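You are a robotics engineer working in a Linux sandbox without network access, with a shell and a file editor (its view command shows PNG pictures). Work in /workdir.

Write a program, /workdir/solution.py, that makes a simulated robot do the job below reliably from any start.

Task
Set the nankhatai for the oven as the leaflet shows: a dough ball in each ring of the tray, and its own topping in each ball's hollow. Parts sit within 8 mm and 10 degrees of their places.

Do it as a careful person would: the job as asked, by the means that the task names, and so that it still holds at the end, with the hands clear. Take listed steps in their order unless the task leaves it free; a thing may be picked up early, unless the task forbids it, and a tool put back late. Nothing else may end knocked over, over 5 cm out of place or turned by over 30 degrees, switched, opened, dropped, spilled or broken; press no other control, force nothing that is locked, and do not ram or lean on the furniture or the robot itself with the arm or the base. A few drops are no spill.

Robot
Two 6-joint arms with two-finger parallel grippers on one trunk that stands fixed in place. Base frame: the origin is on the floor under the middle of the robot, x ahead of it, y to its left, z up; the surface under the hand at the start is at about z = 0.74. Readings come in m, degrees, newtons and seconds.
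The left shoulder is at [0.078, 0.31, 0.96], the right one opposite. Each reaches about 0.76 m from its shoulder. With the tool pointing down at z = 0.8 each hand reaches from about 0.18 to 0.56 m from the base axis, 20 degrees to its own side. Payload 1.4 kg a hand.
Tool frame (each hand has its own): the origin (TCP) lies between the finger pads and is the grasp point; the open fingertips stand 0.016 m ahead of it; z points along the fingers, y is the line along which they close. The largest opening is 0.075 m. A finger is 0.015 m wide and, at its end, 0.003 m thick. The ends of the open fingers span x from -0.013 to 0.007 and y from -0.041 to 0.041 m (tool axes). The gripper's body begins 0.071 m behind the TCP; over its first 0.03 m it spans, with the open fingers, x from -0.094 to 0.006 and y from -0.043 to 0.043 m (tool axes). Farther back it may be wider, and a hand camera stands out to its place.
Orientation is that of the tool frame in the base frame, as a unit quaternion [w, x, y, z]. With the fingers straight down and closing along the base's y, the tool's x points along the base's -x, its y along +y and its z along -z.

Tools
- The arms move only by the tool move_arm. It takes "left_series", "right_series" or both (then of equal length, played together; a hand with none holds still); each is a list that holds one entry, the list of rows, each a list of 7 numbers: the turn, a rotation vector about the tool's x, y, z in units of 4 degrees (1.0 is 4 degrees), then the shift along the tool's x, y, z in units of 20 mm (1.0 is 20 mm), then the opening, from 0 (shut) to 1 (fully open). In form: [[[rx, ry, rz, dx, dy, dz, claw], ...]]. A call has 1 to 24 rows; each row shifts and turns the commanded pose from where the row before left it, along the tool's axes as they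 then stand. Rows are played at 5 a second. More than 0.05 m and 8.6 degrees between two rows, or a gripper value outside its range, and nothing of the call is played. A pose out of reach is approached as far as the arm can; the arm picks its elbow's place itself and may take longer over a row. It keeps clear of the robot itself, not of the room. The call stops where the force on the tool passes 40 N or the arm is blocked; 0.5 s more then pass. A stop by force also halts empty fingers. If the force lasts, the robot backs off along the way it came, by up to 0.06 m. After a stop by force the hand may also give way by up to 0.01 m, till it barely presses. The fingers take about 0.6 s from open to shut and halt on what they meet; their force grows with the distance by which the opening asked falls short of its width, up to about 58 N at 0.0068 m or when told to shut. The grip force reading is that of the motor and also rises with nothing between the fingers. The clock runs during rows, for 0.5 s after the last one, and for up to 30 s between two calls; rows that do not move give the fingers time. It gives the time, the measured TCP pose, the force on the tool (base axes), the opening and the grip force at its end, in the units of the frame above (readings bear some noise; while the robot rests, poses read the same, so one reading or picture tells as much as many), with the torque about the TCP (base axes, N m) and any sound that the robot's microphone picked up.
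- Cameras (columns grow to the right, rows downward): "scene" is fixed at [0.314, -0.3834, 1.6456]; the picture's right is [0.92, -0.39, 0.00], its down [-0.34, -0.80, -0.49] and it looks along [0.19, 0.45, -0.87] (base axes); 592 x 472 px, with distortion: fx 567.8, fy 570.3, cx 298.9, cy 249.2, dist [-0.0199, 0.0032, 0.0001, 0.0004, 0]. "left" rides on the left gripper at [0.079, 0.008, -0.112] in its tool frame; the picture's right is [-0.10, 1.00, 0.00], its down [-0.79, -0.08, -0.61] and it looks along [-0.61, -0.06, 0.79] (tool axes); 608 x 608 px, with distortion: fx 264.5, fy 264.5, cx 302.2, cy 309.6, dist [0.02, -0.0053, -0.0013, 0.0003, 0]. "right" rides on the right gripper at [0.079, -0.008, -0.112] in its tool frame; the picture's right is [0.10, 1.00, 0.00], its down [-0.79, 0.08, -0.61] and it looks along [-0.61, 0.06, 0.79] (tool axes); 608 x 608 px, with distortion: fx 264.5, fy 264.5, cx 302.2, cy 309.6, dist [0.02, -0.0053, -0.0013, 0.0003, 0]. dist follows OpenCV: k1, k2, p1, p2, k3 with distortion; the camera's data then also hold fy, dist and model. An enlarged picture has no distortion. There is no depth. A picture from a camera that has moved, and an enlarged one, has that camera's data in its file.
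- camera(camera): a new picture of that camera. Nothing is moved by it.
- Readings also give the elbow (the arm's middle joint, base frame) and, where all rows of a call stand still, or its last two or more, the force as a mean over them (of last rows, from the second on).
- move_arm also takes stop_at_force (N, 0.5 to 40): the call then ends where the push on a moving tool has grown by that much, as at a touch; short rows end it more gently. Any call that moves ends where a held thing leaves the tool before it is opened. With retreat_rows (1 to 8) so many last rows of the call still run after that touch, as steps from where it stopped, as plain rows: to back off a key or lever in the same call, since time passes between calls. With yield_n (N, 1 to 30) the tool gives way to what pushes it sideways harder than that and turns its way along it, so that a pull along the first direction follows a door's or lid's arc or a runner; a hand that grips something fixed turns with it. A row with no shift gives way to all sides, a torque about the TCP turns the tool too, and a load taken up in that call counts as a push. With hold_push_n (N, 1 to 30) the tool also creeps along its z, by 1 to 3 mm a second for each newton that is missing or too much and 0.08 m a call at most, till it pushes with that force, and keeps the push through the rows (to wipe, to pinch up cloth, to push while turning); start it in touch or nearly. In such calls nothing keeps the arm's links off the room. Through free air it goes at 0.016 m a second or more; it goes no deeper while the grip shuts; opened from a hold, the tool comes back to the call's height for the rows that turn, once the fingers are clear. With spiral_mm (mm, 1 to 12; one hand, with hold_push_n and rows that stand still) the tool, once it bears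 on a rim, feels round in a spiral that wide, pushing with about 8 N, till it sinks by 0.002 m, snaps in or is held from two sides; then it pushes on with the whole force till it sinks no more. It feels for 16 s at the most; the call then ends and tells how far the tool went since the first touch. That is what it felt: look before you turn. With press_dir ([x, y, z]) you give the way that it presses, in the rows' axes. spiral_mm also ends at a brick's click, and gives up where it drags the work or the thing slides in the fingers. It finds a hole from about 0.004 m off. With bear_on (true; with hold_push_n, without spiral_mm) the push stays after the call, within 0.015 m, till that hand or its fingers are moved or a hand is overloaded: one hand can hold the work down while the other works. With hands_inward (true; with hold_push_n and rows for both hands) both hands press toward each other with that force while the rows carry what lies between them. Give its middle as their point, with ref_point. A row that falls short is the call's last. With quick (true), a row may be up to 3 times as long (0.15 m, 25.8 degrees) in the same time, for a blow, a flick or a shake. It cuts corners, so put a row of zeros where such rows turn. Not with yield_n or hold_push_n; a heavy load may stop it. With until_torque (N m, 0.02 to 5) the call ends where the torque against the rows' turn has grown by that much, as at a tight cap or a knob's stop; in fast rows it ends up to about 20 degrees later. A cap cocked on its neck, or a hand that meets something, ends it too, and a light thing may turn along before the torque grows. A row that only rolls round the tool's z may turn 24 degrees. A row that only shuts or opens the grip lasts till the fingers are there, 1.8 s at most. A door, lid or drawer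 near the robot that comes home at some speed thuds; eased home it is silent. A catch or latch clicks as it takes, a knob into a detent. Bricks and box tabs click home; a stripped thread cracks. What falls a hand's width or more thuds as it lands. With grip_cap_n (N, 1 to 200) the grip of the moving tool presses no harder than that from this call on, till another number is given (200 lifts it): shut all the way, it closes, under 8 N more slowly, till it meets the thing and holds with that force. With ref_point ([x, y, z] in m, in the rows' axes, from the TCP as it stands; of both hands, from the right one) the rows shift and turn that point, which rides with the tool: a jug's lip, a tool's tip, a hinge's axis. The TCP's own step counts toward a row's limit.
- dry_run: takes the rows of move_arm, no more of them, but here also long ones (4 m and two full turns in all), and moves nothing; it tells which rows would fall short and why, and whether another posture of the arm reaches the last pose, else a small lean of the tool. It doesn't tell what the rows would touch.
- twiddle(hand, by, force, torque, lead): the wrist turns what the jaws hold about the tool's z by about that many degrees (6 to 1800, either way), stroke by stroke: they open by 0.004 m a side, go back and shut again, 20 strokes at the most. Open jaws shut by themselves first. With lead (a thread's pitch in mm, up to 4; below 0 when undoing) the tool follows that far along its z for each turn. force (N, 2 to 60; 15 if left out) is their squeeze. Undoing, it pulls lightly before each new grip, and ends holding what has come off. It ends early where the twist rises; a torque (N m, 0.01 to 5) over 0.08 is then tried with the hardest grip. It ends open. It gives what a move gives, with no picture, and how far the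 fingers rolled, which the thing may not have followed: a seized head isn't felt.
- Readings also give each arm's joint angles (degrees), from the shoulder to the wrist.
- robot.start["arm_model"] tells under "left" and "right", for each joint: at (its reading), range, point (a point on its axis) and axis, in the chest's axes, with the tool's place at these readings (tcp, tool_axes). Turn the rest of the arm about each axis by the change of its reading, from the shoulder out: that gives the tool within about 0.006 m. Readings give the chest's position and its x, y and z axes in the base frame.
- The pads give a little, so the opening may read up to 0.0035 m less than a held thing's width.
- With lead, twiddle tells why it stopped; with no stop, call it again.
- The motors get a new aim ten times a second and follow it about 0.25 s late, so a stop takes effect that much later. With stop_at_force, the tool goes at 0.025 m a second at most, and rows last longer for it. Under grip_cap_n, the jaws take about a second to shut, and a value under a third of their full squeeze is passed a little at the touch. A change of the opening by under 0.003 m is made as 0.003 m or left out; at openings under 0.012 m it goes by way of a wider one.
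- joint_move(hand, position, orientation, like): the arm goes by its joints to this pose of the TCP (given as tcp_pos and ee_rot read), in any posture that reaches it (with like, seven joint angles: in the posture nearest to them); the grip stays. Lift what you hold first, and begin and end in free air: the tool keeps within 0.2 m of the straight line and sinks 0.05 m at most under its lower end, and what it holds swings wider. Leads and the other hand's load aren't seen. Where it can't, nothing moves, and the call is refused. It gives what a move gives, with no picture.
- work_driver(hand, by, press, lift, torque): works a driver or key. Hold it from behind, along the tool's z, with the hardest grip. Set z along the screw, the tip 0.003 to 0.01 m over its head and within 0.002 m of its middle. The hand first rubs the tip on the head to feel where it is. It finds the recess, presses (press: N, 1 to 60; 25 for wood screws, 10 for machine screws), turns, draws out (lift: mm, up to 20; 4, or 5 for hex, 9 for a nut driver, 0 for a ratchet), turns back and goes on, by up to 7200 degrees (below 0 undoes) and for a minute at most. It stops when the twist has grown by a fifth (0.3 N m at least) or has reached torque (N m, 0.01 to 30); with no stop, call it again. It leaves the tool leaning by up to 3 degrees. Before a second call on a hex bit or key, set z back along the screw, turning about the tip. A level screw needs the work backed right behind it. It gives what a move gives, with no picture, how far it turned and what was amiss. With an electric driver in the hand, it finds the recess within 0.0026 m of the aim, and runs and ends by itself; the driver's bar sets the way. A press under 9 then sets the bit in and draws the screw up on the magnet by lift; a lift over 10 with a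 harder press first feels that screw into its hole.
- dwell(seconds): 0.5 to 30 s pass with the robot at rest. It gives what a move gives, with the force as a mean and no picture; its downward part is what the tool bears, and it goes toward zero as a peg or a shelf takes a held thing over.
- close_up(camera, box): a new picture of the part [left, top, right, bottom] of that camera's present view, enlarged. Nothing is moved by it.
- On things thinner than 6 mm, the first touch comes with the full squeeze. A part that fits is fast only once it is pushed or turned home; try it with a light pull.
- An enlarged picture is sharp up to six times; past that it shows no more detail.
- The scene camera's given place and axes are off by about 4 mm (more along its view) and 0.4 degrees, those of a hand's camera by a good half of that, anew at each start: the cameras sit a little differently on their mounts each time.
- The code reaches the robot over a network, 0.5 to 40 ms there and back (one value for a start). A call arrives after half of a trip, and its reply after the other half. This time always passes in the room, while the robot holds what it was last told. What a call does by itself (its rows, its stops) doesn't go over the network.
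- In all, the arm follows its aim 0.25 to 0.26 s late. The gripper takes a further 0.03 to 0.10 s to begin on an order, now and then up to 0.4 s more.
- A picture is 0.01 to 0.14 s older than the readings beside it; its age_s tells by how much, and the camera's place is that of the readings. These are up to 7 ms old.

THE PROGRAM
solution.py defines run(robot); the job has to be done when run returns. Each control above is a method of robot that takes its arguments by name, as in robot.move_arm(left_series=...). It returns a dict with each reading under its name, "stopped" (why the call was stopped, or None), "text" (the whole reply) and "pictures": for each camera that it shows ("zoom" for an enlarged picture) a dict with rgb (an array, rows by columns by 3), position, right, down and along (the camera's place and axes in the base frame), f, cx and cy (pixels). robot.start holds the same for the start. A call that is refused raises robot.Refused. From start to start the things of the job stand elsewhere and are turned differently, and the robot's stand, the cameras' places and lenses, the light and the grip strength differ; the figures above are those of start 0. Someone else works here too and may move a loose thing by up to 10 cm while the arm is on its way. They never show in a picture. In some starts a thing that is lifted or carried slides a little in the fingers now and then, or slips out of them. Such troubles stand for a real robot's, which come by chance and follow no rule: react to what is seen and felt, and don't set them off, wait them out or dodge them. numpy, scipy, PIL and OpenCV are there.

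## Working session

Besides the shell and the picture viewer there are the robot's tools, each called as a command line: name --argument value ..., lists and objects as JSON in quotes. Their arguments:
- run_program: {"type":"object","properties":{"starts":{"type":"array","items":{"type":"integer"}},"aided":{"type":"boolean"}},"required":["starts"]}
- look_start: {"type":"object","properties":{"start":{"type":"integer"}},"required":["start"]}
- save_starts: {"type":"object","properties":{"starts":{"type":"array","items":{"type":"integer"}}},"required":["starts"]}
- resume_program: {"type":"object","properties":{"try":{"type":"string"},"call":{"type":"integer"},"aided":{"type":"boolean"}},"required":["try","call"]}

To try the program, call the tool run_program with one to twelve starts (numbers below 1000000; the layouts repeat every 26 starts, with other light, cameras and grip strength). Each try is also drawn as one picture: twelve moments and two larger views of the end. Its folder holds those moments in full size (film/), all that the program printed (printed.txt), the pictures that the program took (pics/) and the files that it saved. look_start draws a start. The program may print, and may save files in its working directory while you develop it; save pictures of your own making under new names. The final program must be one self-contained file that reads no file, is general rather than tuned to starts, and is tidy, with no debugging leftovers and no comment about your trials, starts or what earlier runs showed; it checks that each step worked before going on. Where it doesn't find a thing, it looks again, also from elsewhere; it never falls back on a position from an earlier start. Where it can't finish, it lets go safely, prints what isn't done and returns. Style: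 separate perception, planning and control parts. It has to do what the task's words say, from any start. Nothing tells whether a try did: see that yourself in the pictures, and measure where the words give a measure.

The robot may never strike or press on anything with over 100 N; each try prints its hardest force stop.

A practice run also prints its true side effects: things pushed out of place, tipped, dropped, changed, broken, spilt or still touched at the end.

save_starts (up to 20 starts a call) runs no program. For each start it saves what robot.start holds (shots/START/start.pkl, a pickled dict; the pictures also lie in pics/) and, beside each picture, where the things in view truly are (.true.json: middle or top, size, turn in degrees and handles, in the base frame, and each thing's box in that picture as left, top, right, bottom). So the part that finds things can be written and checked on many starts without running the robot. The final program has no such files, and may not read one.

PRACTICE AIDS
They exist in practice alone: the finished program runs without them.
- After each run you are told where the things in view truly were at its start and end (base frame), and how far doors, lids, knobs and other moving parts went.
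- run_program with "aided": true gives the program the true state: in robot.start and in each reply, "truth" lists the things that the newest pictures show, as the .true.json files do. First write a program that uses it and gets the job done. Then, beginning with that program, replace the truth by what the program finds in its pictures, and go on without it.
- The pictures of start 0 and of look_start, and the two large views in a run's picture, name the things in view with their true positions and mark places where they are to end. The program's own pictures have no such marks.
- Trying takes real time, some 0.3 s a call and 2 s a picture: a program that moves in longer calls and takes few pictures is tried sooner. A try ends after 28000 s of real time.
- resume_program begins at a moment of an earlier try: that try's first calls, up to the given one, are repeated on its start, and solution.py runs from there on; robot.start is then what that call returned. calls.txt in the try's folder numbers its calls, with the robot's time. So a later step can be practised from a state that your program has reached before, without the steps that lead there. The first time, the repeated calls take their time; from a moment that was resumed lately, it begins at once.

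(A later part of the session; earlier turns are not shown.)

```bash
cd /workdir; cat src/h_job.py
```

```text
# ======================================================================================
# The job
# ======================================================================================

RESTS = {"left": frame(hand_rotation(35 * DEG, 0), [0.25, 0.45, 0.88]),
         "right": frame(hand_rotation(-5 * DEG, 0), [0.28, -0.32, 0.88])}
CALIBRATION_VIEWS = 10
CLEAR_LEAD = 10         # of a fit that leaves no doubt about how a part lies
# What a part's pose in the fingers may be off by, along and about the tool's axes.
JUST_TAKEN = (MM * np.array([0.3, 1.5, 0.3]), DEG * np.array([2, 1, 2]))
UNCHANGED = (0.2 * MM, 0.3 * DEG)
SLID = (MM * np.array([4, 0.3, 4]), DEG * np.array([1, 20, 1]))


class Unfinished(Exception):
    """The job cannot go on."""


class TrayMoved(Exception):
    """The tray is no longer where it was measured."""


class Scout:
    """Moves the cameras about to find out where things are. One arm is out at a time; the other rests."""

    def __init__(self, robot):
        self.robot = robot
        self.rng = np.random.default_rng(0)
        self.arms = {side: Arm(robot, side) for side in RESTS}
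        self.out = set(RESTS)
        self.unknown_terrain = Terrain(CLUTTER_Z + 5 * MM)
        self.world = None

    def terrain(self):
        return self.world.terrain() if self.world else self.unknown_terrain

    def park(self, keep=None):
        for side in sorted(self.out - {keep}):
            if self.arms[side].travel(RESTS[side], self.terrain(), OPEN):
                self.out.discard(side)

    def arm(self, side):
        self.park(keep=side)
        self.out.add(side)
        return self.arms[side]

    def arm_near(self, point):
        return self.arm(min(self.arms, key=lambda side: length(point - self.arms[side].model.foot) - 0.08 * (side in self.out)))

    def look_over(self, arm, centre, radius, terrain):
        """Takes the camera to where it looks down on a patch of the table, if there is such a place."""
        loaded = len(arm.load) > 0
        pose = plan_overview(arm.model, arm.joints, centre, radius, terrain, self.rng, arm.opening if loaded else OPEN, arm.load)
        if pose is not None:
            arm.travel(pose, terrain, None if loaded else OPEN)

    def locate_tray(self):
        """The tray's pose, from the scene camera or from a hand; the hands see it better once they are calibrated."""
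        for side in ("left", "right", "left", "right", None) if self.world else (None, None, "left", "right"):
            if side:
                middle = self.world.tray[:3, 3] if self.world else np.array([0.52, 0.13, LINER_Z])
                self.look_over(self.arm(side), middle, 0.22, self.unknown_terrain)
                picture = self.arms[side].picture()
            else:
                self.park()
                picture = Picture(self.robot.camera(camera="scene")["pictures"]["scene"])
            tray = find_tray(picture)
            if tray is not None:
                return tray
        raise Unfinished("the tray was not found")

    def calibrate(self, arm, tray):
        """Measures the errors of an arm's readings, and its camera's colour cast, on the rings of the tray."""
        model, tints = arm.model, []
        for _ in range(2 * CALIBRATION_VIEWS):
            pose = plan_calibration_view(model, arm.joints, tray, self.unknown_terrain, self.rng)
            if pose is None:
                continue
            arm.travel(pose, self.unknown_terrain, OPEN)
            picture = arm.picture()
            sighting = sight_camera(picture, tray)
            if sighting:
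                model.learn(arm.joints, arm.play, *sighting)
                picture.pose, centres = sighting[0], apply(tray, RINGS)
                seen = in_sight(model.mount, apply(inverse(arm.pose), centres))
                tints += list(tint(picture.sample(centres[None])[0, seen]))
            if len(model.sightings) == CALIBRATION_VIEWS:
                arm.cast = np.median(tints, 0)
                return
        raise Unfinished(f"the {arm.side} camera did not see the tray's rings")

    def prepare(self):
        """Calibrates both arms on a tray that stays where it is meanwhile, and surveys the table."""
        tray = self.locate_tray()
        for _ in range(3):
            for side in self.arms:
                self.arms[side].model = ArmModel(side)
                self.calibrate(self.arm(side), tray)
            before, tray = tray, self.locate_tray()
            if is_same_tray(tray, before):
                return self.survey(before)
        raise Unfinished("the tray does not stay in its place")

    def survey(self, tray, wide=False):
        """Looks over the tray and the boards beside it, or over all the table in reach, and maps what is there."""
        across = np.arange(0.66, -0.45, -0.13) if wide else tray[1, 3] + np.array([0.37, 0.21, 0.0, -0.2, -0.34])
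        ahead = np.array([0.3, 0.45, 0.6]) + self.rng.uniform(-0.03, 0.03) if wide else np.array([0.4, 0.61])
        views = []
        for number, y in enumerate(across):
            for x in ahead[::(-1) ** number]:
                centre = np.array([x, y, BOARD_Z])
                arm = self.arm_near(centre)
                self.look_over(arm, centre, 0.12, self.unknown_terrain)
                views.append(arm.view())
        world = self.world or World()
        world.arrange(tray, *map_table(views, tray))
        world.mirages.clear()
        world.observe(*views)
        self.world = world

    def glance(self, arm):
        """Takes in what a camera sees from where it is."""
        view = arm.view()
        tray = find_tray(view.picture, self.world.tray, 2.5)
        if tray is not None and not is_same_tray(tray, self.world.tray):
            raise TrayMoved
        self.world.observe(view)

    def follow_tray(self):
        """Measures the tray anew. If it has moved, so may everything on it and next to it."""
        tray = self.locate_tray()
        if not is_same_tray(tray, self.world.tray):
            self.world.parts.clear()
            self.survey(tray)

    def look_closely(self, arm, part, earlier=()):
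        """Takes the camera to where it sees a part well, from another side than the earlier ones. Whether it did."""
        pose = plan_close_look(arm.model, arm.joints, part, earlier, self.world, self.rng)
        return pose is not None and arm.travel(pose, self.terrain(), OPEN)

    def inspect(self, part):
        """Measures a part from close by and from several sides. One that is not there is forgotten."""
        arm, outlines, ways, fit = self.arm_near(part.centre), [], [], None
        part.exact = False
        for _ in range(5):
            if not self.look_closely(arm, part, ways):
                continue
            ways.append(unit(arm.camera_pose[:3, 3] - part.centre))
            outline = arm.outline(part.kind, part.centre)
            if len(ways) == 1 or outline is None:
                self.glance(arm)
                if part not in self.world.parts:
                    return
            if outline is None:
                continue
            outlines.append(outline)
            if len(outlines) > 1:
                trial = fit_part(part.shape, outlines[-3:], part.pose)
                if trial.matches:
                    fit, eye = trial, outline.eye
                    if fit.lead > CLEAR_LEAD:
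                        break
        if fit:
            self.world.record(part, fit.pose, eye)
        else:
            self.world.parts.remove(part)
            self.world.mirages.append(part)

    def remeasure(self, arm, part):
        """Where a measured part shows from the camera's present place; None if it is not as it was."""
        outline = arm.outline(part.kind, part.centre)
        pose = outline and refit_part(part.shape, outline, part.pose, pose_doubt(1.5 * MM, 1.5 * DEG))
        if pose is None or length(pose[:3, 3] - part.centre) > 3.5 * MM or lies_differently(part.shape, pose, part.pose) > 6 * DEG:
            return None
        return frame(part.pose[:3, :3], pose[:3, 3])

    def review(self):
        """Looks once more at every part on the tray, and measures anew whatever has changed."""
        for ring in range(len(RINGS)):
            centre = apply(self.world.tray, RINGS[ring])
            parts = [part for part in self.world.parts if length((part.centre - centre)[:2]) < RING_RADIUS]
            if parts:
                arm = self.arm_near(centre)
                self.look_closely(arm, max(parts, key=lambda part: part.centre[2]))
                self.glance(arm)
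                for part in [part for part in parts if not part.exact or self.remeasure(arm, part) is None]:
                    if part in self.world.parts:
                        self.inspect(part)


class Transfer:
    """Carries out one move of a part, and checks each stage of it."""

    def __init__(self, scout, part, move):
        self.scout, self.world, self.part, self.move = scout, scout.world, part, move
        self.arm = scout.arm(move.side)
        self.source = None      # while the fingers are shut on the part: the tool's pose at which it was taken

    def run(self):
        """Whether the part was taken and set down. In any case the hand ends empty and clear of the table."""
        try:
            return self.take() and self.deliver()
        finally:
            self.back_out()

    def take(self):
        """Shuts the fingers on the part, if that is still as it was measured."""
        arm, part, grasp, terrain = self.arm, self.part, self.move.grasp, self.world.terrain()
        hover = hover_over(part.pose @ grasp.holds, terrain, hand_points(grasp.openings))
        seen = self.scout.remeasure(arm, part) if arm.travel(hover, terrain, grasp.openings) else None
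        part.exact = False
        bound = (1.5 if part.shape is BALL else 0.8) * MM
        if seen is None or not arm.settle(seen @ grasp.holds, max(bound, MM), bound, 1.2 * MM):
            return False
        arm.set_opening(grasp.widths - part.shape.squeeze - 0.2 * MM * min(self.world.slips[part.kind], 2))
        if not part.shape.is_round and arm.grip_force < 0.5:
            arm.set_opening(grasp.openings)
            return False
        self.source = arm.pose
        self.world.parts.remove(part)
        line = self.source[:3, 1]
        self.hold(shifted(seen, line * (line @ (self.source[:3, 3] - seen[:3, 3]))))
        self.measure_hold(JUST_TAKEN)
        return True

    def hold(self, pose):
        self.move = replace(self.move, grasp=replace(self.move.grasp, holds=inverse(pose) @ self.arm.pose))
        self.arm.load = apply(inverse(self.move.grasp.holds), self.part.shape.dots)

    def held_pose(self):
        return self.arm.pose @ inverse(self.move.grasp.holds)

    def measure_hold(self, spreads=UNCHANGED):
        """Whether the part is in the fingers. Measures how it sits there: nearly as expected, or else slid."""
        arm, shape, expected = self.arm, self.part.shape, self.held_pose()
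        outline = arm.outline(self.part.kind, expected[:3, 3])
        if outline and shape is CHERRY:     # between the fingers its rim is too faint to be measured
            return outline.offset(expected[:3, 3]) < 6 * MM
        for trial in (spreads, SLID) if outline else ():
            pose = refit_part(shape, outline, expected, pose_doubt(*trial, arm.pose[:3, :3]))
            if pose is not None:
                self.hold(pose)
                return True
        return arm.grip_force > 1.5

    def deliver(self):
        """Carries the part to its setting, sees that both are as expected, and lets go."""
        arm, world = self.arm, self.world
        for _ in range(4):
            arm.rise(world.terrain())
            self.scout.look_over(arm, self.move.setting[:3, 3], 0.06, world.terrain())
            if not self.check():
                return False
            terrain = world.terrain()
            arm.travel(hover_over(self.move.release, terrain, hand_points(arm.opening, arm.load)), terrain)
            if not self.check():
                return False
            off = difference(arm.pose, self.move.release)
            if length(off[:2]) < 15 * MM and length(off[3:]) < 15 * DEG and self.set_down():
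                return True
        return False

    def check(self):
        """Looks at the table and the fingers and adapts the move to both. Whether it can go on."""
        self.scout.glance(self.arm)
        move = self.measure_hold() and adapt_move(self.arm.model, self.world, self.part, self.move, self.scout.rng)
        self.move = move or self.move
        return bool(move)

    def set_down(self):
        """Lowers the part the last of the way and lets go, if it gets to its setting."""
        sideways = 3 * MM if self.move.ring is None else 1.5 * MM if self.part.shape is BALL else MM
        arrived = self.arm.settle(self.move.release, sideways, 1.2 * MM, DROP)
        if arrived:
            self.let_go(self.held_pose())
        return arrived

    def let_go(self, pose):
        """Opens the fingers; the part is expected at this pose."""
        self.part.pose = pose
        self.world.parts.append(self.part)
        self.source, self.arm.load = None, NO_LOAD
        self.arm.set_opening(max(self.arm.opening, self.move.grasp.widths) + 2 * RELEASE_GAP)

    def back_out(self):
        """Puts a part that is still held back where it was, and lifts the open hand."""
        arm, terrain = self.arm, self.world.terrain()
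        if self.source is not None:
            arm.rise(terrain)
            if self.measure_hold():
                arm.travel(hover_over(self.source, terrain, hand_points(arm.opening, arm.load)), terrain)
                arm.settle(shifted(self.source, DROP * UP), 1.5 * MM, 1.2 * MM, DROP)
            else:
                self.world.slips[self.part.kind] += 1
            self.let_go(self.part.pose)
        arm.rise(self.world.terrain())


class Twist(Transfer):
    """Turns a ball just clear of the liner, so that the nut on it stays put."""

    def deliver(self):
        self.move.release = shifted(self.move.setting @ self.move.grasp.holds, DROP * UP)
        return any(self.set_down() for _ in range(3))


class Job:
    def __init__(self, robot):
        self.scout = Scout(robot)

    @property
    def world(self):
        return self.scout.world

    def run(self):
        """Goes through the leaflet's steps and looks at the result, until nothing is missing or nothing more can be done."""
        self.scout.prepare()
        for _ in range(4):
            for _ in range(8):
                try:
                    for kind in ROWS:
                        self.fill_row(kind)
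                    self.scout.review()
                    break
                except TrayMoved:
                    self.scout.follow_tray()
            if not self.missing():
                return

    def missing(self):
        """How many parts of each kind are not in their places."""
        placed = Counter(part.kind for part in self.world.parts if self.world.ring_of(part) is not None) if self.world else Counter()
        return Counter(dict.fromkeys(ROWS, 3)) - placed

    def fill_row(self, kind):
        """Does one step of the leaflet."""
        world, searches = self.world, 0
        for part in world.parts:
            part.tries = 0
        for _ in range(60):
            places = world.open_places(kind)
            loose = [part for part in world.parts if part.kind == kind and part.tries < 9 and world.ring_of(part) is None]
            if not places or (not loose and searches == 2):
                return
            if not loose:
                self.scout.survey(world.tray, wide=searches > 0)
                searches += 1
                continue
            part = min(loose, key=lambda part: (part.tries // 5, not part.exact, -min(part.score, 0.9), part.centre[0]))
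            if part.exact:
                self.advance(part, places)
            else:
                self.scout.inspect(part)

    def advance(self, part, places):
        """Takes a part one move nearer to one of these places, or clears the way for that."""
        world, part.tries = self.world, part.tries + 1
        blockers = {ring: world.crowding(part, place[:3, 3], 4 * MM) for ring, place in places.items()}
        free = {ring: place for ring, place in places.items() if not blockers[ring]}
        if not free:
            return self.clear_away(blockers[min(blockers)][0])
        move, ball = self.plan(plan_move, part, free), world.carrier(part)
        if ball and not part.shape.is_round and (move is None or move.ring is None or move.grasp.risks > 0.6):
            angle = wanted_twist(world.tray, ball, part)
            twist = self.plan(plan_twist, ball, part, angle) if angle else None
            if twist:
                return self.twist(ball, part, twist)
        if move:
            return self.transfer(part, move)
        neighbours = world.crowding(part, part.centre, 40 * MM)
        return self.clear_away(neighbours[part.tries // 3 % len(neighbours)]) if neighbours else self.scout.inspect(part)

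    def plan(self, planner, *arguments):
        return planner([arm.model for arm in self.scout.arms.values()], self.world, *arguments, self.scout.rng)

    def transfer(self, part, move):
        Transfer(self.scout, part, move).run()
        if part in self.world.parts:
            self.scout.inspect(part)

    def twist(self, ball, nut, move):
        nut.exact = False
        Twist(self.scout, ball, move).run()
        for part in (ball, nut):
            if part in self.world.parts:
                self.scout.inspect(part)

    def clear_away(self, part):
        """Sets a part that is in the way down on a free spot, once it has been seen from close by."""
        move = self.plan(plan_move, part, {}) if part.exact else None
        if move:
            self.transfer(part, move)
        else:
            self.scout.inspect(part)


def run(robot):
    job = Job(robot)
    try:
        job.run()
    except (Unfinished, robot.Refused) as reason:
        print(f"stopped early: {reason}")
    job.scout.park()
    missing = ", ".join(f"{count} {kind}" for kind, count in job.missing().items())
    print(f"not in place: {missing}" if missing else "all parts are in place")
```

```bash
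cd /workdir; cat src/a_base.py src/b_shapes.py src/e_world.py
```

```text
"""Sets nankhatai for the oven: a dough ball in each ring of the tray, then a topping in each hollow.

Parts, in order: geometry and known shapes, arm model, perception, planning, control, the job.
Lengths are in metres and angles in radians; poses are 4 x 4 matrices in the base frame.
"""
from collections import Counter
from dataclasses import dataclass, replace
from functools import cache

import cv2
import numpy as np
from scipy.linalg import block_diag
from scipy.optimize import least_squares
from scipy.spatial import cKDTree
from scipy.spatial.transform import Rotation

MM = 0.001
DEG = np.pi / 180
UP = np.array([0.0, 0.0, 1.0])


# ======================================================================================
# Geometry
# ======================================================================================

def turn(axis, angle):
    """Rotation matrices about one coordinate axis."""
    i, j = [(1, 2), (2, 0), (0, 1)][axis]
    matrix = np.zeros(np.shape(angle) + (3, 3))
    matrix[..., axis, axis] = 1
    matrix[..., i, i] = matrix[..., j, j] = np.cos(angle)
    matrix[..., j, i] = np.sin(angle)
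    matrix[..., i, j] = -np.sin(angle)
    return matrix


def spin(vector):
    """Rotation matrices of rotation vectors."""
    vector = np.array(vector, float)
    return Rotation.from_rotvec(vector.reshape(-1, 3)).as_matrix().reshape(vector.shape + (3,))


def rotation_between(start, end):
    """Rotation vectors (base axes) that turn the poses `start` into the poses `end`."""
    relative = end[..., :3, :3] @ np.swapaxes(start[..., :3, :3], -1, -2)
    return Rotation.from_matrix(relative.reshape(-1, 3, 3)).as_rotvec().reshape(relative.shape[:-1])


def frame(rotation=np.eye(3), position=(0.0, 0.0, 0.0)):
    pose = np.zeros(np.broadcast_shapes(np.shape(rotation)[:-2], np.shape(position)[:-1]) + (4, 4))
    pose[..., :3, :3], pose[..., :3, 3], pose[..., 3, 3] = rotation, position, 1
    return pose


def inverse(pose):
    back = np.swapaxes(pose[..., :3, :3], -1, -2)
    return frame(back, -(back @ pose[..., :3, 3:])[..., 0])


def apply(pose, points):
    """Points of a pose's frame in the outer frame: many points for each pose, or one point."""
    points = np.asarray(points, float)
    if points.ndim == 1:
        return pose[..., :3, :3] @ points + pose[..., :3, 3]
    offset = pose[:3, 3] if pose.ndim == 2 else pose[..., None, :3, 3]
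    return points @ np.swapaxes(pose[..., :3, :3], -1, -2) + offset


def shifted(pose, offset):
    return frame(pose[..., :3, :3], pose[..., :3, 3] + offset)


def nudged(pose, change):
    """The pose shifted by change[:3] and turned about its own origin by change[3:], in base axes."""
    return frame(spin(change[3:]) @ pose[:3, :3], pose[:3, 3] + change[:3])


def difference(start, end):
    """The six numbers by which `nudged` takes `start` to `end`."""
    return np.concatenate([end[..., :3, 3] - start[..., :3, 3], rotation_between(start, end)], -1)


def length(vectors):
    return np.linalg.norm(vectors, axis=-1)


def unit(vectors):
    return vectors / np.maximum(length(vectors), 1e-12)[..., None]


def heading(angle):
    return np.stack([np.cos(angle), np.sin(angle), np.zeros_like(angle)], -1)


def bearing(vector):
    return np.arctan2(vector[..., 1], vector[..., 0])


def wrap(angle, period=2 * np.pi):
    return (angle + period / 2) % period - period / 2


def tilt(pose):
    return np.arccos(np.clip(pose[..., 2, 2], -1, 1))


def at_height(eye, point, z):
    """Where the ray from an eye through a point is at this height."""
    return eye + (point - eye) * (z - eye[2]) / (point[2] - eye[2])


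def combinations(*values):
    """Every combination of the given values, as one flat array for each argument."""
    return [grid.ravel() for grid in np.meshgrid(*values, indexing="ij")]


def hand_rotation(yaw, pitch, roll=0.0):
    """Fingers down, leaning toward the heading `yaw` by `pitch`; `roll` slopes the closing line."""
    return turn(2, yaw) @ turn(0, roll) @ turn(1, -np.asarray(pitch)) @ np.diag([-1.0, 1.0, -1.0])



# ======================================================================================
# Known shapes, and what the leaflet asks for
# ======================================================================================

TABLE_Z, LINER_Z, BOARD_Z, RIM_Z, CLUTTER_Z = 0.740, 0.744, 0.748, 0.753, 0.785
TRAY_SIZE, LINER_SIZE = np.array([0.29, 0.24]), np.array([0.2644, 0.2152])
RING_RADIUS = 0.0249
# Ring centres in the tray's frame, far row first; x runs along the rows, to the right.
RINGS = np.array([[0.08505 * column, 0.06805 * row, 0.0] for row in (1, 0, -1) for column in (-1, 0, 1)])
# The leaflet's steps: what goes into which row. Nuts lie along the row, narrow end to the right.
ROWS = {"cardamom": 0, "rose": 1, "cocoa": 2, "almond": 0, "cherry": 1, "pistachio": 2}
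MOST_SHIFT, MOST_TURN = 8 * MM, 10 * DEG


@dataclass(eq=False)
class Shape:
    """A part as a stack of level rings round its middle, right way up; x points to a nut's narrow end."""

    rings: np.ndarray           # ring, corner, coordinate
    is_round: bool
    grip_axes: list             # lines along which it can be pinched, each with the angle it may be off by
    squeeze: float              # by how much the fingers fall short of its width to hold it without a dent
    softness: float = 1e-4      # by what share a grip may change its width

    def __post_init__(self):
        self.corners = self.rings.reshape(-1, 3)
        self.radius = length(self.corners).max()
        self.height = np.ptp(self.corners[:, 2])
        levels, areas = self.rings.mean(1), self.rings[..., :2].var(1).sum(1)
        self.centre_of_mass = np.average(levels, 0, areas * np.convolve(np.diff(levels[:, 2]), [1, 1]))
        closed = np.concatenate([self.rings[:1] * [0, 0, 1], self.rings, self.rings[-1:] * [0, 0, 1]])
        closed = np.concatenate([closed, closed[:, :1]], 1)
        self.skin = cv2.resize(closed, (20 * int(self.radius / MM), 24 * len(closed))).reshape(-1, 3)
        self.dots = np.vstack([self.corners, self.skin[::len(self.skin) // 200 | 1]])


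def turned_rings(profile, corners):
    spokes = heading(np.linspace(0, 2 * np.pi, corners, endpoint=False))
    return MM * np.array([radius * spokes + z * UP for radius, z in profile])


def nut_rings(size, taper):
    x, y, _ = heading(np.linspace(0, 2 * np.pi, 20, endpoint=False)).T
    y = y * (1 - taper * x)
    levels = [(0.54, -1), (0.868, -0.69), (1, -0.19), (0.932, 0.4), (0.652, 0.836), (0.24, 1)]
    return MM * np.array(size) / 2 * [np.column_stack([s * x, s * y / y.max(), z + 0 * x]) for s, z in levels]


ALL_ROUND = [(axis, 4 * DEG) for axis in heading(np.linspace(0, np.pi, 24, endpoint=False))]
NUT_AXES = [(np.eye(3)[0], 8 * DEG), (np.eye(3)[1], 8 * DEG), (np.eye(3)[2], 8 * DEG)]
BALL = Shape(turned_rings([(17, -8.5), (19.7, -6.7), (20.7, -2.65), (20.3, 2.35), (18.5, 6.4), (15.9, 8.5),
                           (12.5, 5.5)], 48), True, ALL_ROUND, 2.9 * MM, 0.035)
HOLLOW_FLOOR = 5.5 * MM * UP
CHERRY = Shape(turned_rings([(6.9, -7), (9, -3.95), (9, 1.05), (6.35, 5.55), (2.25, 7)], 24),
               True, ALL_ROUND + 4 * [(UP, 4 * DEG)], 1.0 * MM)
# The cherry's two sharp edges: radius, height, and how steeply the faces on either side of it look up.
CHERRY_CREASES = [(6.9 * MM, -7 * MM, -90 * DEG, -35 * DEG), (6.35 * MM, 5.55 * MM, 30 * DEG, 71 * DEG)]
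SHAPES = {"cardamom": BALL, "rose": BALL, "cocoa": BALL, "cherry": CHERRY,
          "almond": Shape(nut_rings((23.4, 13.85, 8.9), 0.28), False, NUT_AXES, 1.5 * MM),
          "pistachio": Shape(nut_rings((20.2, 11.45, 10.0), 0.105), False, NUT_AXES, 1.5 * MM)}

# Each material's colours, as a stretch of (log red/green, log green/blue) counted from the liner's.
TINTS = {"liner": [(-0.01, -0.02), (0.03, 0.04)], "wood": [(0.04, -0.02), (0.15, 0.18)],
         "grey": [(-0.14, -0.27), (-0.04, -0.11)], "blue": [(-0.47, -0.55), (-0.32, -0.47)],
         "cardamom": [(-0.10, 0.05), (0.03, 0.30)], "rose": [(0.17, -0.30), (0.36, -0.29)],
         "cocoa": [(0.13, -0.11), (0.30, 0.12)], "almond": [(0.29, 0.12), (0.39, 0.40)],
         "cherry": [(0.60, -0.20), (1.60, -0.33)], "pistachio": [(-0.17, 0.36), (-0.27, 0.75)]}
BROWNS = {"almond", "cocoa"}    # their colours overlap, so size tells them apart


# ---- What is known of the table -----------------------------------------------------

class Terrain:
    """How high things stand over each place of the table."""

    def __init__(self, heights):
        self.heights = np.full(TABLE.shape, heights, np.float32)
        self._widened = {}

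    def add(self, points):
        """Raises the terrain to a dense cloud of points."""
        np.maximum.at(self.heights, TABLE.cells(points), points[..., 2].astype(np.float32))
        self._widened = {}

    def height(self, points, margin=0.0):
        """The greatest height within `margin` of each point."""
        if margin not in self._widened:
            self._widened[margin] = cv2.dilate(self.heights, disc(margin / TABLE.cell))
        return self._widened[margin][TABLE.cells(points)]

    def clearance(self, poses, points, margin=0.0):
        """How far each pose may sink before one of its points comes within `margin` of something."""
        placed = apply(poses, points)
        return (placed[..., 2] - self.height(placed, margin)).min(-1)

    def is_visible(self, part, eyes):
        """Whether nothing stands between a part and each of the eyes."""
        rays = part.centre + unit(eyes - part.centre)[..., None, :] * (part.shape.radius + MM * np.arange(5, 80, 3))[:, None]
        return (rays[..., 2] - self.height(rays, 6 * MM) > 3 * MM).all(-1)

    def meet(self, eye, point, above):
        """Where the ray from an eye through a point comes down to this height over the terrain."""
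        ray = at_height(eye, point, np.arange(CLUTTER_Z, TABLE_Z, -0.5 * MM)[:, None])
        return ray[np.argmax(ray[:, 2] - self.height(ray) <= above)]


@dataclass(eq=False)
class Part:
    kind: str
    pose: np.ndarray
    score: float = 1.0      # how clearly it showed
    exact: bool = False     # measured from close by; else only its place is known, to some millimetres
    tries: int = 0          # how often it has been the one to move

    @property
    def shape(self):
        return SHAPES[self.kind]

    @property
    def centre(self):
        return self.pose[:3, 3]

    def surface(self):
        if self.exact:
            return apply(self.pose, self.shape.skin)
        return self.centre + BALL.skin * (np.array([self.shape.radius] * 2 + [0.6 * self.shape.height]) + 2 * MM) / BALL.skin.max(0)


class World:
    """The tray, the boards and the parts, as last seen."""

    def __init__(self):
        self.tray = self.boards = self.clutter = self.ground = None
        self.parts = []
        self.mirages = []       # what looked like a part from afar, but not from close by
        self.slips = Counter()  # for each kind, how often the fingers have lost a part of it

    def arrange(self, tray, boards, clutter):
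        self.tray, self.boards, self.clutter = tray, boards, clutter
        points, heights = TABLE.points(TABLE_Z), np.where(clutter, CLUTTER_Z, TABLE_Z)
        for pose, size, z in [(*board, BOARD_Z) for board in boards] + [(tray, TRAY_SIZE, RIM_Z), (tray, LINER_SIZE, LINER_Z)]:
            heights[inside_plate(pose, size, points) > 0] = z
        self.ground = Terrain(heights)

    def terrain(self, *without):
        doubtful = [mirage for mirage in self.mirages if mirage.shape is BALL]
        return self._terrain(part for part in self.parts + doubtful if part not in without)

    def support(self, shape):
        """What a part of this shape may rest on."""
        return self.ground if shape is BALL else self._terrain(part for part in self.parts if part.shape is BALL)

    def _terrain(self, parts):
        terrain = Terrain(self.ground.heights)
        for part in parts:
            terrain.add(part.surface())
        return terrain

    def observe(self, *views):
        """Forgets the parts that are gone from their places and takes in those that are new."""
        for view in views:
            for parts in (self.parts, self.mirages):
                parts[:] = [part for part in parts if not (
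                    view.lacks(part.kind, part.pose) and self.terrain(part).is_visible(part, view.eye))]
        seen = [(*candidate, view.eye) for view in views for candidate in spot_parts(view, self.tray)]
        for score, kind, point, eye in sorted(seen, key=lambda each: (SHAPES[each[1]] is not BALL, -each[0])):
            known = self.parts + [mirage for mirage in self.mirages if mirage.kind == kind]
            if not self.clutter[TABLE.cells(point)] and not any(self._explains(part, kind, eye, point) for part in known):
                centre = self.support(SHAPES[kind]).meet(eye, point, SHAPES[kind].height / 2)
                self.parts.append(Part(kind, frame(position=centre), score))

    @staticmethod
    def _explains(part, kind, eye, point):
        """Whether what looked like a part of this kind along a ray is only this part, or its edge."""
        off = length(np.cross(part.centre - eye, unit(point - eye)))
        if part.shape is BALL and SHAPES[kind] is not BALL:
            alike = {part.kind, kind} == BROWNS
            return off < BALL.radius + 2 * MM and (alike or off > 11 * MM)
        return off < part.shape.radius + 2 * MM and (part.shape is BALL or SHAPES[kind] is not BALL)

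    def record(self, part, pose, eye):
        """Takes in a part's measured pose, moved along the ray from an eye until it rests; level if it lies flat."""
        support, ray = self.support(part.shape), unit(pose[:3, 3] - eye)
        level = frame(turn(2, bearing(pose[:3, 0])), pose[:3, 3])
        for choice in [level, pose] if tilt(pose) < 12 * DEG else [pose]:
            gap = support.clearance(choice, part.shape.dots)
            if abs(gap) < (1.5 if choice is level else 2.5) * MM:
                pose = shifted(choice, gap * ray / max(-ray[2], 0.5) * [1, 1, 0] - gap * UP)
                break
        part.pose, part.exact = pose, True
        self.parts = [other for other in self.parts
                      if other is not part and length(other.centre - part.centre) > 7 * MM] + [part]

    def ball_in(self, ring):
        """The measured ball that lies in a ring of the tray, or None."""
        centre = apply(self.tray, RINGS[ring])
        return next((part for part in self.parts
                     if part.shape is BALL and part.exact and length((part.centre - centre)[:2]) < 12 * MM), None)

    def places(self, kind):
        """The poses in which the parts of a kind are to end, by ring; toppings have none until their balls are there."""
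        shape, places = SHAPES[kind], {}
        for ring in 3 * ROWS[kind] + np.arange(3):
            ball = self.ball_in(ring)
            if shape is BALL or (ball and ROWS[ball.kind] == ROWS[kind]):
                floor = apply(self.tray, RINGS[ring]) if shape is BALL else apply(ball.pose, HOLLOW_FLOOR)
                places[ring] = frame(self.tray[:3, :3], floor + shape.height / 2 * UP)
        return places

    def ring_of(self, part):
        """The ring in which a part sits as it should, well within the limits, or None."""
        most_shift = (0.55 if part.shape is BALL else 0.8) * MOST_SHIFT
        for ring, place in self.places(part.kind).items():
            shifts = length(part.centre - place[:3, 3]), length((part.centre - apply(self.tray, RINGS[ring]))[:2])
            if part.exact and max(shifts) < most_shift and lies_differently(part.shape, part.pose, place) < 0.8 * MOST_TURN:
                return ring
        return None

    def open_places(self, kind):
        taken = {self.ring_of(part) for part in self.parts if part.kind == kind}
        return {ring: place for ring, place in self.places(kind).items() if ring not in taken}

    def carrier(self, part):
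        """The ball in a ring of the tray on which a topping lies, or None."""
        balls = (self.ball_in(ring) for ring in range(len(RINGS)) if part.shape is not BALL)
        return next((ball for ball in balls if ball and length((ball.centre - part.centre)[:2]) < 15 * MM), None)

    def crowding(self, part, point, gap):
        """The loose parts that would be within a gap of this one if it lay at a point, nearest first."""
        gaps = {other: length((other.centre - point)[:2]) - other.shape.radius - part.shape.radius for other in self.parts
                if other is not part and other.centre[2] > point[2] - part.shape.height / 2 - 4 * MM}
        return [other for other in sorted(gaps, key=gaps.get) if gaps[other] < gap and self.ring_of(other) is None]

    def free_spots(self, *without):
        """Points on the table or a board, in easy reach, round which there is room to set a part down."""
        spots = np.column_stack(combinations(np.arange(0.3, 0.55, 0.03), np.arange(-0.33, 0.55, 0.03), [0.0]))
        spots[:, 2] = self.ground.height(spots)
        around = spots[:, None] + np.vstack([radius * heading(np.arange(20) * np.pi / 10) for radius in (0, 0.018, 0.034)])
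        return spots[(self.terrain(*without).height(around, 12 * MM).max(1) < spots[:, 2] + MM)
                     & (self.ground.height(around).min(1) > spots[:, 2] - MM)
                     & (inside_plate(self.tray, TRAY_SIZE, spots) < 0) & (spots[:, 2] < RIM_Z)]
```

```bash
cd /workdir; cat src/f_plan.py src/f_plan2.py
```

```text
# ======================================================================================
# Planning
# ======================================================================================

# A finger's outline in the tool's x and z, from the camera side round its end to the far side.
FINGER_OUTLINE = MM * np.array([
    [7, -60], [7, -40], [7, -25], [7, -12], [7, -4], [7, 2], [7, 6], [7, 10], [6.5, 13], [5.5, 16], [2.7, 16],
    [0, 16], [-2.7, 16], [-5.5, 16], [-8, 13.7], [-10.5, 11.3], [-13, 9], [-15.5, 5.5], [-18, 2], [-22, -5],
    [-24.5, -9.5], [-27, -14], [-30.5, -20], [-34, -26], [-38.5, -34], [-43, -42], [-54, -60]])
HAND_BODY = np.vstack([
    np.column_stack(combinations(np.linspace(-0.094, 0.006, 6), np.linspace(-0.045, 0.045, 5), [-0.071])),
    np.column_stack(combinations([-0.1, 0.012], [-0.05, 0.0, 0.05], [-0.105])),
    np.column_stack(combinations([0.03, 0.06, 0.08, 0.1], [-0.024, 0.0, 0.024], [-0.1])),
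    np.column_stack(combinations([0.1], [-0.024, 0.0, 0.024], [-0.125])),
    np.column_stack(combinations([-0.11, 0.02], [-0.065, 0.065], [-0.19]))])
GLIMPSE_CLEARANCE, TRAVEL_CLEARANCE = 16 * MM, 12 * MM
LEAST_X = 0.18      # of the hand; nearer than that the wrist comes close to the trunk


def finger_points(*openings):
    """Points on both faces of both fingers at these openings (numbers or arrays), in the tool's frame."""
    x, z = FINGER_OUTLINE.T
    thickness = np.interp(z, MM * np.array([-70, 0, 16]), MM * np.array([8, 5.5, 3]))
    faces = [side * (np.asarray(opening)[..., None] / 2 + face * thickness)
             for opening in openings for side in (-1, 1) for face in (0, 1)]
    return np.concatenate([np.stack(np.broadcast_arrays(x, y, z), -1) for y in faces], -2)


def hand_points(opening, load=NO_LOAD):
    return np.vstack([finger_points(opening), HAND_BODY, load])


def in_workspace(poses):
    """Whether the hand stays clear of the trunk, of the leaflet behind the tray and of what lies beside the table."""
    x, y, z = np.moveaxis(apply(poses, HAND_BODY), -1, 0)
    return ((x < 0.685 + 0.25 * (z - TABLE_Z)) & (x > LEAST_X) & (y > -0.46)).all(-1)


def travel_effort(model, joints, poses):
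    return abs(model.joints_for(poses) - joints).max(-1)


def viewpoints(model, target, distances, terrain, rng, load=NO_LOAD, count=5000):
    """Poses that the arm can safely take with a target in plain view of its camera."""
    azimuth = bearing(target - model.foot)
    rotations = hand_rotation(azimuth + DEG * np.clip(rng.normal(0, 50, count), -105, 105),
                              DEG * rng.uniform(-28, 44, count), DEG * rng.uniform(-15, 15, count))
    rays = turn(1, -DEG * rng.uniform(2, 36, count)) @ turn(0, DEG * rng.normal(0, 15, count)) @ UP
    seen = model.mount[:3, 3] + rays * rng.uniform(*distances, (count, 1))
    poses = frame(rotations, target - (rotations @ seen[..., None])[..., 0])
    poses = poses[(model.reach_margin(poses) > 4 * DEG) & in_workspace(poses)]
    return poses[terrain.clearance(poses, hand_points(OPEN, load), 15 * MM) > GLIMPSE_CLEARANCE]


def share_in_sight(model, poses, centre, radius, opening=OPEN, load=NO_LOAD):
    """The share of a level circle that the camera sees from each pose."""
    spokes = heading(np.linspace(0, 2 * np.pi, 16, endpoint=False))
    circle = centre + radius * np.vstack([spokes, spokes[::2] / 2])
    return in_sight(model.mount, apply(inverse(poses), circle), opening, load).mean(-1)


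def plan_overview(model, joints, centre, radius, terrain, rng, opening=OPEN, load=NO_LOAD):
    """A pose from which the camera looks down on a patch of the table, or None."""
    poses = viewpoints(model, centre, (max(0.15, 1.4 * radius), 0.45), terrain, rng, load)
    if not len(poses):
        return None
    way = apply(poses, model.mount[:3, 3]) - centre
    merit = (6 * share_in_sight(model, poses, centre, radius, opening, load) + 2 * unit(way)[:, 2] - 2 * length(way)
             - 0.15 * travel_effort(model, joints, poses))
    return poses[merit.argmax()]


def plan_close_look(model, joints, part, earlier, world, rng):
    """A pose for a close look at a part, from another side than the earlier directions, or None."""
    target = part.centre
    poses = viewpoints(model, target, (0.12, 0.27), world.terrain(), rng)
    eyes = apply(poses, model.mount[:3, 3])
    good = (share_in_sight(model, poses, target, 0.028) == 1) & world.terrain(part).is_visible(part, eyes)
    if not good.any():
        return None
    poses, way = poses[good], eyes[good] - target
    if earlier:
        novelty = np.minimum(np.arccos(np.clip(unit(way) @ np.array(earlier).T, -1, 1)).min(1), 60 * DEG)
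    else:
        novelty = np.minimum(np.arcsin(unit(way)[:, 2]), 70 * DEG)
    return poses[(novelty - 2.5 * length(way) - 0.2 * travel_effort(model, joints, poses)).argmax()]


def plan_calibration_view(model, joints, tray, terrain, rng, count=6000):
    """A working posture unlike those sighted so far from which the camera sees most of the rings, or None."""
    tips = np.column_stack([rng.uniform(0.27, 0.64, count), -model.sign * rng.uniform(-0.15, 0.55, count),
                            rng.uniform(0.81, 0.88, count) + (0.04 if len(model.sightings) < 2 else 0)])
    rotations = hand_rotation(bearing(tips - model.foot) + DEG * np.clip(rng.normal(0, 50, count), -100, 100),
                              DEG * rng.uniform(-25, 42, count), DEG * rng.uniform(-12, 12, count))
    poses = frame(rotations, tips - rotations @ FINGERTIP)
    poses = poses[(model.reach_margin(poses) > DEG * (20 if len(model.sightings) < 3 else 6)) & in_workspace(poses)]
    poses = poses[terrain.clearance(poses, hand_points(OPEN), 15 * MM) > GLIMPSE_CLEARANCE]
    rings = apply(tray, RINGS)
    way = apply(poses, model.mount[:3, 3])[:, None] - rings
    sharp = way[..., 2] / length(way) ** 2 > 1.25
    seen = (in_sight(model.mount, apply(inverse(poses), rings)) & sharp).sum(1)
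    poses = poses[seen >= min(seen.max(initial=0), 8 if len(model.sightings) < 2 else 5)]
    if not len(poses):
        return None
    done = np.array([sighting[0] for sighting in model.sightings] or [joints])
    novelty = length((model.joints_for(poses)[:, None] - done) * [2, 1, 1, 1, 1, 0.5]).min(1)
    return poses[(np.minimum(novelty, 1.5) - 0.15 * travel_effort(model, joints, poses)).argmax()]


def eased(steps):
    """Shares of a way, from the first step to the last, that start and end gently."""
    share = np.arange(1, steps + 1) / steps
    return 0.3 * share + 0.7 * share * share * (3 - 2 * share)


def plan_travel(model, start, goal, terrain, points, detour):
    """Joints along a way between two poses that keeps `points` of the tool's frame off the terrain and the trunk."""
    first, last = model.joints_for(start), model.joints_for(goal)
    extent = difference(start, goal)
    steps = int(np.ceil(max(2, length(extent[:3]) / 0.026, length(extent[3:]) / (5 * DEG), abs(last - first).max() / (5.5 * DEG))))
    poses = model.tool_pose(first + (last - first) * eased(steps)[:, None], 0.0)
    nearest = apply(poses, HAND_BODY)[..., 0].min(1)
    needs = np.zeros((steps, 3))
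    needs[:, 0] = min(LEAST_X, nearest[0], nearest[-1]) - nearest + 0.03 * detour
    needs[:, 2] = TRAVEL_CLEARANCE - terrain.clearance(poses, points, 15 * MM) + 0.03 * detour
    apart = abs(np.arange(steps)[:, None] - np.arange(steps))
    offsets = np.maximum((needs - 5 * MM * np.maximum(apart - 1, 0)[..., None]).max(1), 0)
    return model.joints_for(np.concatenate([shifted(poses, offsets), goal[None]]))


def plan_glide(model, start, goal, play, stride=6 * MM):
    """Joints along the straight way between two poses."""
    extent = difference(start, goal)
    steps = int(np.ceil(max(1, length(extent[:3]) / stride, length(extent[3:]) / (2 * DEG))))
    return model.joints_for(np.array([nudged(start, share * extent) for share in eased(steps)]), play)



# ---- Taking a part and setting it down ----------------------------------------------
# Choices are compared by their risk: a sum of penalties for everything that leaves little room for error.

TIP_CLEARANCE, DROP = 1.2 * MM, 0.8 * MM        # how far fingers and a part that is let go stay over what is below
RELEASE_GAP = 3.5 * MM      # by how much each finger opens to let go
PITCHES = (-46 * DEG, 51 * DEG)
MOST_TWIST = 60 * DEG
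STEP_RISK = 0.25            # of every further move


@dataclass
class Grasps:
    """Ways to pinch one part; indexing gives some of them, or one."""

    holds: np.ndarray       # the tool's pose in the part's frame
    widths: np.ndarray
    openings: np.ndarray    # with which the fingers come down
    risks: np.ndarray

    def __getitem__(self, index):
        return Grasps(self.holds[index], self.widths[index], self.openings[index], self.risks[index])

    def __len__(self):
        return len(self.risks)


@dataclass
class Move:
    """One arm takes a part with a grasp and lets it go over a setting, the pose in which it meets its support."""

    side: str
    grasp: Grasps
    setting: np.ndarray
    release: np.ndarray     # the tool's pose
    risk: float
    ring: int = None        # if the setting is the part's final place


def pad_depth(points):
    """How far points of the tool's frame lie inside the outline of the fingers."""
    hull = cv2.convexHull((FINGER_OUTLINE / MM).astype(np.float32))[:, 0] * MM
    inward = unit(np.roll(hull, -1, 0) - hull)[:, ::-1] * [-1, 1]
    return (points[:, [0, 2]] @ inward.T - (hull * inward).sum(1)).min(1)


def reach_risk(model, poses):
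    """Infinite out of reach; high where the stretched arm lands less surely, or the camera gets a flat view."""
    margin, elbow = model.reach_margin(poses), model.backward(poses)[..., 2]
    risk = (0.4 * np.exp((LEAST_ELBOW - elbow) / (12 * DEG)) + 0.1 * np.exp(-abs(margin) / (3 * DEG))
            + np.where(poses[..., 2, 0] < 0, 0.2, 0.1) * poses[..., 2, 0] ** 2)
    return np.where(margin > 0, risk, np.inf)


def room_risk(poses, fingers, terrain):
    """Infinite where the hand would touch something, and high where it comes close."""
    body, crowding = terrain.clearance(poses, HAND_BODY, 12 * MM), -terrain.clearance(poses, fingers, 4 * MM)
    risk = 0.2 * np.exp(-np.maximum(body, 0) / (4 * MM)) + 0.15 * np.clip(crowding / (5 * MM), 0, 1)
    return np.where((body > 2 * MM) & in_workspace(poses), risk, np.inf)


def propose_grasps(shape, pose, others, rng, count=8000):
    """Ways to pinch a part that lies at a pose on the terrain `others`, whichever arm may reach them."""
    axes, slacks = map(np.array, zip(*shape.grip_axes))
    choice, off = rng.integers(len(axes), size=count), rng.normal(0, 0.5, (count, 3)) * rng.random((count, 1)) ** 2
    lines = (pose[:3, :3] @ spin(off * slacks[choice, None]) @ axes[choice, :, None])[..., 0] * rng.choice([-1, 1], (count, 1))
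    choice, off, lines = (each[abs(lines[:, 2]) < 0.75] for each in (choice, off, lines))
    count = len(choice)
    rotations = hand_rotation(bearing(lines) - np.pi / 2, rng.uniform(*PITCHES, count), np.arcsin(lines[:, 2]))

    reach = axes @ shape.corners.T
    ends = [np.exp((side * reach - (side * reach).max(1, keepdims=True)) / (0.2 * MM)) for side in (-1, 1)]
    middles = apply(pose, sum(end @ shape.corners / end.sum(1, keepdims=True) for end in ends) / 2)[choice]
    pads = np.column_stack([rng.uniform(-4, 3, count), np.zeros(count), rng.uniform(9, 12, count)]) * MM
    tools = frame(rotations, middles - (rotations @ pads[..., None])[..., 0])
    widths, gaps = np.ptp(reach, axis=1)[choice], rng.choice([3, 4.5, 6, 6, 9], count) * MM

    whole = Terrain(others.heights)
    whole.add(apply(pose, shape.skin))
    open_fingers, closing = finger_points(widths + 2 * gaps), finger_points(widths + gaps, widths)
    room = np.minimum(whole.clearance(tools, open_fingers, 1.5 * MM), others.clearance(tools, closing, MM))
    tools = shifted(tools, np.maximum(TIP_CLEARANCE - room, 0)[:, None] * UP)
    depth = pad_depth(apply(inverse(tools), middles[:, None])[:, 0])
    lengthwise = (axes[choice, 0] == 1) & (not shape.is_round)
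    risks = (0.3 * length(off) ** 2 + 0.5 * lines[:, 2] ** 2 + 0.4 * np.exp(-gaps / (3 * MM)) + 0.15 * lengthwise
             + 0.5 * np.exp(-np.maximum(depth, -5 * MM) / (1.5 * MM)) + room_risk(tools, open_fingers, others))
    return Grasps(inverse(pose) @ tools, widths, widths + 2 * gaps, risks)[risks < 2]


def within_reach(model, grasps, pose, most=900):
    """Those grasps that an arm reaches when the part lies at this pose."""
    risks = grasps.risks + reach_risk(model, pose @ grasps.holds)
    return replace(grasps, risks=risks)[np.nonzero(risks < 2)[0][:most]]


def rate_releases(model, shape, terrain, grasps, settings, extra, most=4000):
    """For pairs of grasp and setting: the tool's poses for letting go, and the risks of taking and letting go."""
    tools = settings @ grasps.holds
    risks = grasps.risks + extra + reach_risk(model, tools) + 0.3 * tools[:, 2, 1] ** 2
    risks[tools[:, 2, 2] > -np.cos(55 * DEG)] = np.inf
    order = np.argsort(risks)
    risks[order[most:]] = np.inf
    best = order[:most][np.isfinite(risks[order[:most]])]
    fingers = finger_points(grasps.widths[best], grasps.widths[best] + 2 * RELEASE_GAP)
    lift = np.maximum(TIP_CLEARANCE - terrain.clearance(tools[best], fingers, MM),
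                      DROP - terrain.clearance(settings[best], shape.dots))
    tools[best] = shifted(tools[best], lift[:, None] * UP)
    risks[best] += np.where(lift < 7.5 * MM, 0.2 * (lift / (4 * MM)) ** 2, np.inf) + room_risk(tools[best], fingers, terrain)
    return tools, risks


def best_move(model, shape, terrain, grasps, settings, extra):
    """The least risky of some pairs of grasp and setting, or None."""
    tools, risks = rate_releases(model, shape, terrain, grasps, settings, extra)
    if not np.isfinite(risks).any():
        return None
    best = risks.argmin()
    return Move(model.side, grasps[best], settings[best], tools[best], risks[best])


def least_risky(moves):
    return min((move for move in moves if move), key=lambda move: move.risk, default=None)


def variants(setting, spins, leans, rng):
    """A setting under several turns about the vertical and with slight leans, and what those leans add to the risk."""
    lean = rng.normal(0, 4 * DEG, (leans, len(spins), 3)) * [1, 1, 0] * (np.arange(leans) > 0)[:, None, None]
    rotations = (spin(lean) @ turn(2, spins) @ setting[:3, :3]).reshape(-1, 3, 3)
    return frame(rotations, setting[:3, 3]), 0.1 * (length(lean).ravel() / (5 * DEG)) ** 2


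def place_variants(shape, place, rng):
    return variants(place, *((np.arange(24) * np.pi / 12, 2) if shape.is_round else (np.zeros(1), 12)), rng)


def pairs(grasps, settings, extra):
    """Every grasp with every setting."""
    first, second = combinations(np.arange(len(grasps)), np.arange(len(settings)))
    return grasps[first], settings[second], extra[second]


def plan_placing(model, shape, grasps, places, terrain, rng):
    """The best move straight to one of the final places, or None."""
    moves = []
    for ring, place in places.items():
        move = best_move(model, shape, terrain, *pairs(grasps, *place_variants(shape, place, rng)))
        if move:
            move.ring = ring
            moves.append(move)
    return least_risky(moves)


def onward_risks(models, shape, settings, places, terrain, rng):
    """For upright settings on open ground: the least risk with which some arm takes the part on to a final place."""
    risks = np.full(len(settings), 3.0)
    flat = Terrain(TABLE_Z)
    upright = frame(position=[0.4, 0.0, TABLE_Z + shape.height / 2])
    grasps = propose_grasps(shape, upright, flat, rng, 2000)
    for model in models:
        best = np.full(len(grasps), np.inf)
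        for place in places.values():
            finals = (place[None], np.zeros(1)) if shape.is_round else place_variants(shape, place, rng)
            rated = rate_releases(model, shape, terrain, *pairs(grasps, *finals))[1]
            best = np.minimum(best, rated.reshape(len(grasps), -1).min(1))
        chosen = np.argsort(best + 0.2 * rng.random(len(best)))[:120]
        risks = np.minimum(risks, (best[chosen] + reach_risk(model, settings[:, None] @ grasps.holds[chosen])).min(1))
    return risks


def plan_relay(model, shape, grasps, settings, onward, terrain, rng):
    """The best move to one of some upright settings, each with the risk of going on from there; or None."""
    chosen = grasps[np.argsort(grasps.risks + 0.3 * rng.random(len(grasps)))[:250]]
    return best_move(model, shape, terrain, *pairs(chosen, settings, onward + STEP_RISK))


@cache
def resting_tilts(shape):
    """Directions in a part's frame, and the tilt at which it is likely to rest when let go with each pointing up."""
    count = 2500
    ups = turn(2, 2.39996 * np.arange(count)) @ turn(1, np.arccos(np.linspace(1, -1, count))) @ UP
    nearest = cKDTree(ups).query(ups, 19)[1]
    heights = -(ups @ (shape.corners - shape.centre_of_mass).T).min(1)
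    lower = nearest[np.arange(count), heights[nearest[:, :7]].argmin(1)]
    for _ in range(6):
        lower = lower[lower]
    return ups, np.arccos(ups[lower, 2])[nearest].mean(1)


def plan_righting(model, shape, grasps, spots, terrain, rng, count=30000):
    """The move to a free spot after which a part lies as nearly upright as one grasp allows, or None."""
    if not len(grasps) or not len(spots):
        return None
    held, spots = grasps[rng.integers(len(grasps), size=count)], spots[rng.integers(len(spots), size=count)]
    yaws = rng.uniform(-np.pi, np.pi, count)
    rotations = hand_rotation(yaws, rng.uniform(*PITCHES, count), rng.normal(0, 10 * DEG, count)) @ inverse(held.holds)[:, :3, :3]
    settings = frame(rotations, spots - (rotations[:, 2] @ shape.corners.T).min(1)[:, None] * UP)
    ups, tilts = resting_tilts(shape)
    left = 0.8 * tilts[cKDTree(ups).query(rotations[:, 2])[1]] + 0.2 * tilt(settings)
    # A part that is not upright yet should lie where the hand can take it again at either end of its swing.
    swings = hand_rotation(yaws[:, None], np.array(PITCHES) * 0.9)
    stuck = (model.reach_margin(frame(swings, spots[:, None] - swings @ FINGERTIP)) < 0).any(1) & (left > 25 * DEG)
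    return best_move(model, shape, terrain, held, settings, left / (30 * DEG) + 0.4 * stuck + 2 * STEP_RISK + 1)


def plan_move(models, world, part, places, rng):
    """The next move for a part: to one of its places, or else to a spot from which it gets there better. Or None."""
    shape, terrain, spots = part.shape, world.terrain(part), world.free_spots(part)
    proposed = propose_grasps(shape, part.pose, terrain, rng)
    options = [(model, within_reach(model, proposed, part.pose)) for model in models]
    options = [(model, grasps) for model, grasps in options if len(grasps)]
    move = least_risky(plan_placing(model, shape, grasps, places, terrain, rng) for model, grasps in options)
    if not len(spots) or (move and move.risk < 2.5 * STEP_RISK):
        return move
    near = spots[np.argsort(length(spots - part.centre) + 0.3 * rng.random(len(spots)))[:14]]
    settings = frame(turn(2, np.arange(24)[:, None] * np.pi / 12), near + shape.height / 2 * UP).reshape(-1, 4, 4)
    onward = onward_risks(models, shape, settings, places, terrain, rng) if places else np.zeros(len(settings))
    move = least_risky([move] + [plan_relay(model, shape, grasps, settings, onward, terrain, rng) for model, grasps in options])
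    if move and tilt(part.pose) < 15 * DEG:
        return move
    return least_risky([move] + [plan_righting(model, shape, grasps, spots, terrain, rng) for model, grasps in options])


def plan_twist(models, world, ball, nut, angle, rng):
    """The move that turns a ball where it lies, with a nut on it, by as much of an angle as an arm can. Or None."""
    terrain, shares = world.terrain(ball, nut), np.array([1, 0.75, 0.5, 0.3])
    proposed = propose_grasps(BALL, ball.pose, terrain, rng)
    settings = frame(turn(2, np.clip(angle, -MOST_TWIST, MOST_TWIST) * shares) @ ball.pose[:3, :3], ball.centre)
    return least_risky(best_move(model, BALL, terrain, *pairs(within_reach(model, proposed, ball.pose), settings, 1 - shares))
                       for model in models)


def wanted_twist(tray, ball, nut):
    """The turn of its ball that sets a nut right, or else lays it across the row, where the hand takes it best."""
    off = bearing(tray[:3, 0]) - bearing(nut.pose[:3, 0])
    if ROWS[ball.kind] == ROWS[nut.kind] and tilt(nut.pose) < 6 * DEG and length((nut.centre - ball.centre)[:2]) < 5 * MM:
        return wrap(off)
    across = wrap(off + np.pi / 2, np.pi)
    return across if abs(across) > 20 * DEG else 0.0


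def adapt_move(model, world, part, move, rng):
    """A move adapted to the latest grasp and table; to a free spot if its aim no longer works. Or None."""
    shape, terrain, held = part.shape, world.terrain(), move.grasp[None]
    if move.ring is None:
        aim, spins = move.setting, DEG * np.arange(-6, 7, 3)
    else:
        aim, spins = world.open_places(part.kind).get(move.ring), np.zeros(1)
        if aim is not None and shape.is_round:
            aim, spins = frame(turn(2, bearing(move.setting[:3, 0])), aim[:3, 3]), DEG * np.arange(-180, 180, 5)
    if aim is not None:
        settings, extra = variants(aim, spins, 30, rng)
        adapted = best_move(model, shape, terrain, *pairs(held, settings, extra + 0.2 * np.tile(abs(spins), 30)))
        if adapted:
            return replace(adapted, ring=move.ring)
    return plan_righting(model, shape, held, world.free_spots(), terrain, rng)


def hover_over(pose, terrain, points):
    """The pose raised so far that the hand can travel from or to it."""
    return shifted(pose, max(TRAVEL_CLEARANCE - terrain.clearance(pose, points, 15 * MM), 8 * MM) * UP)
```

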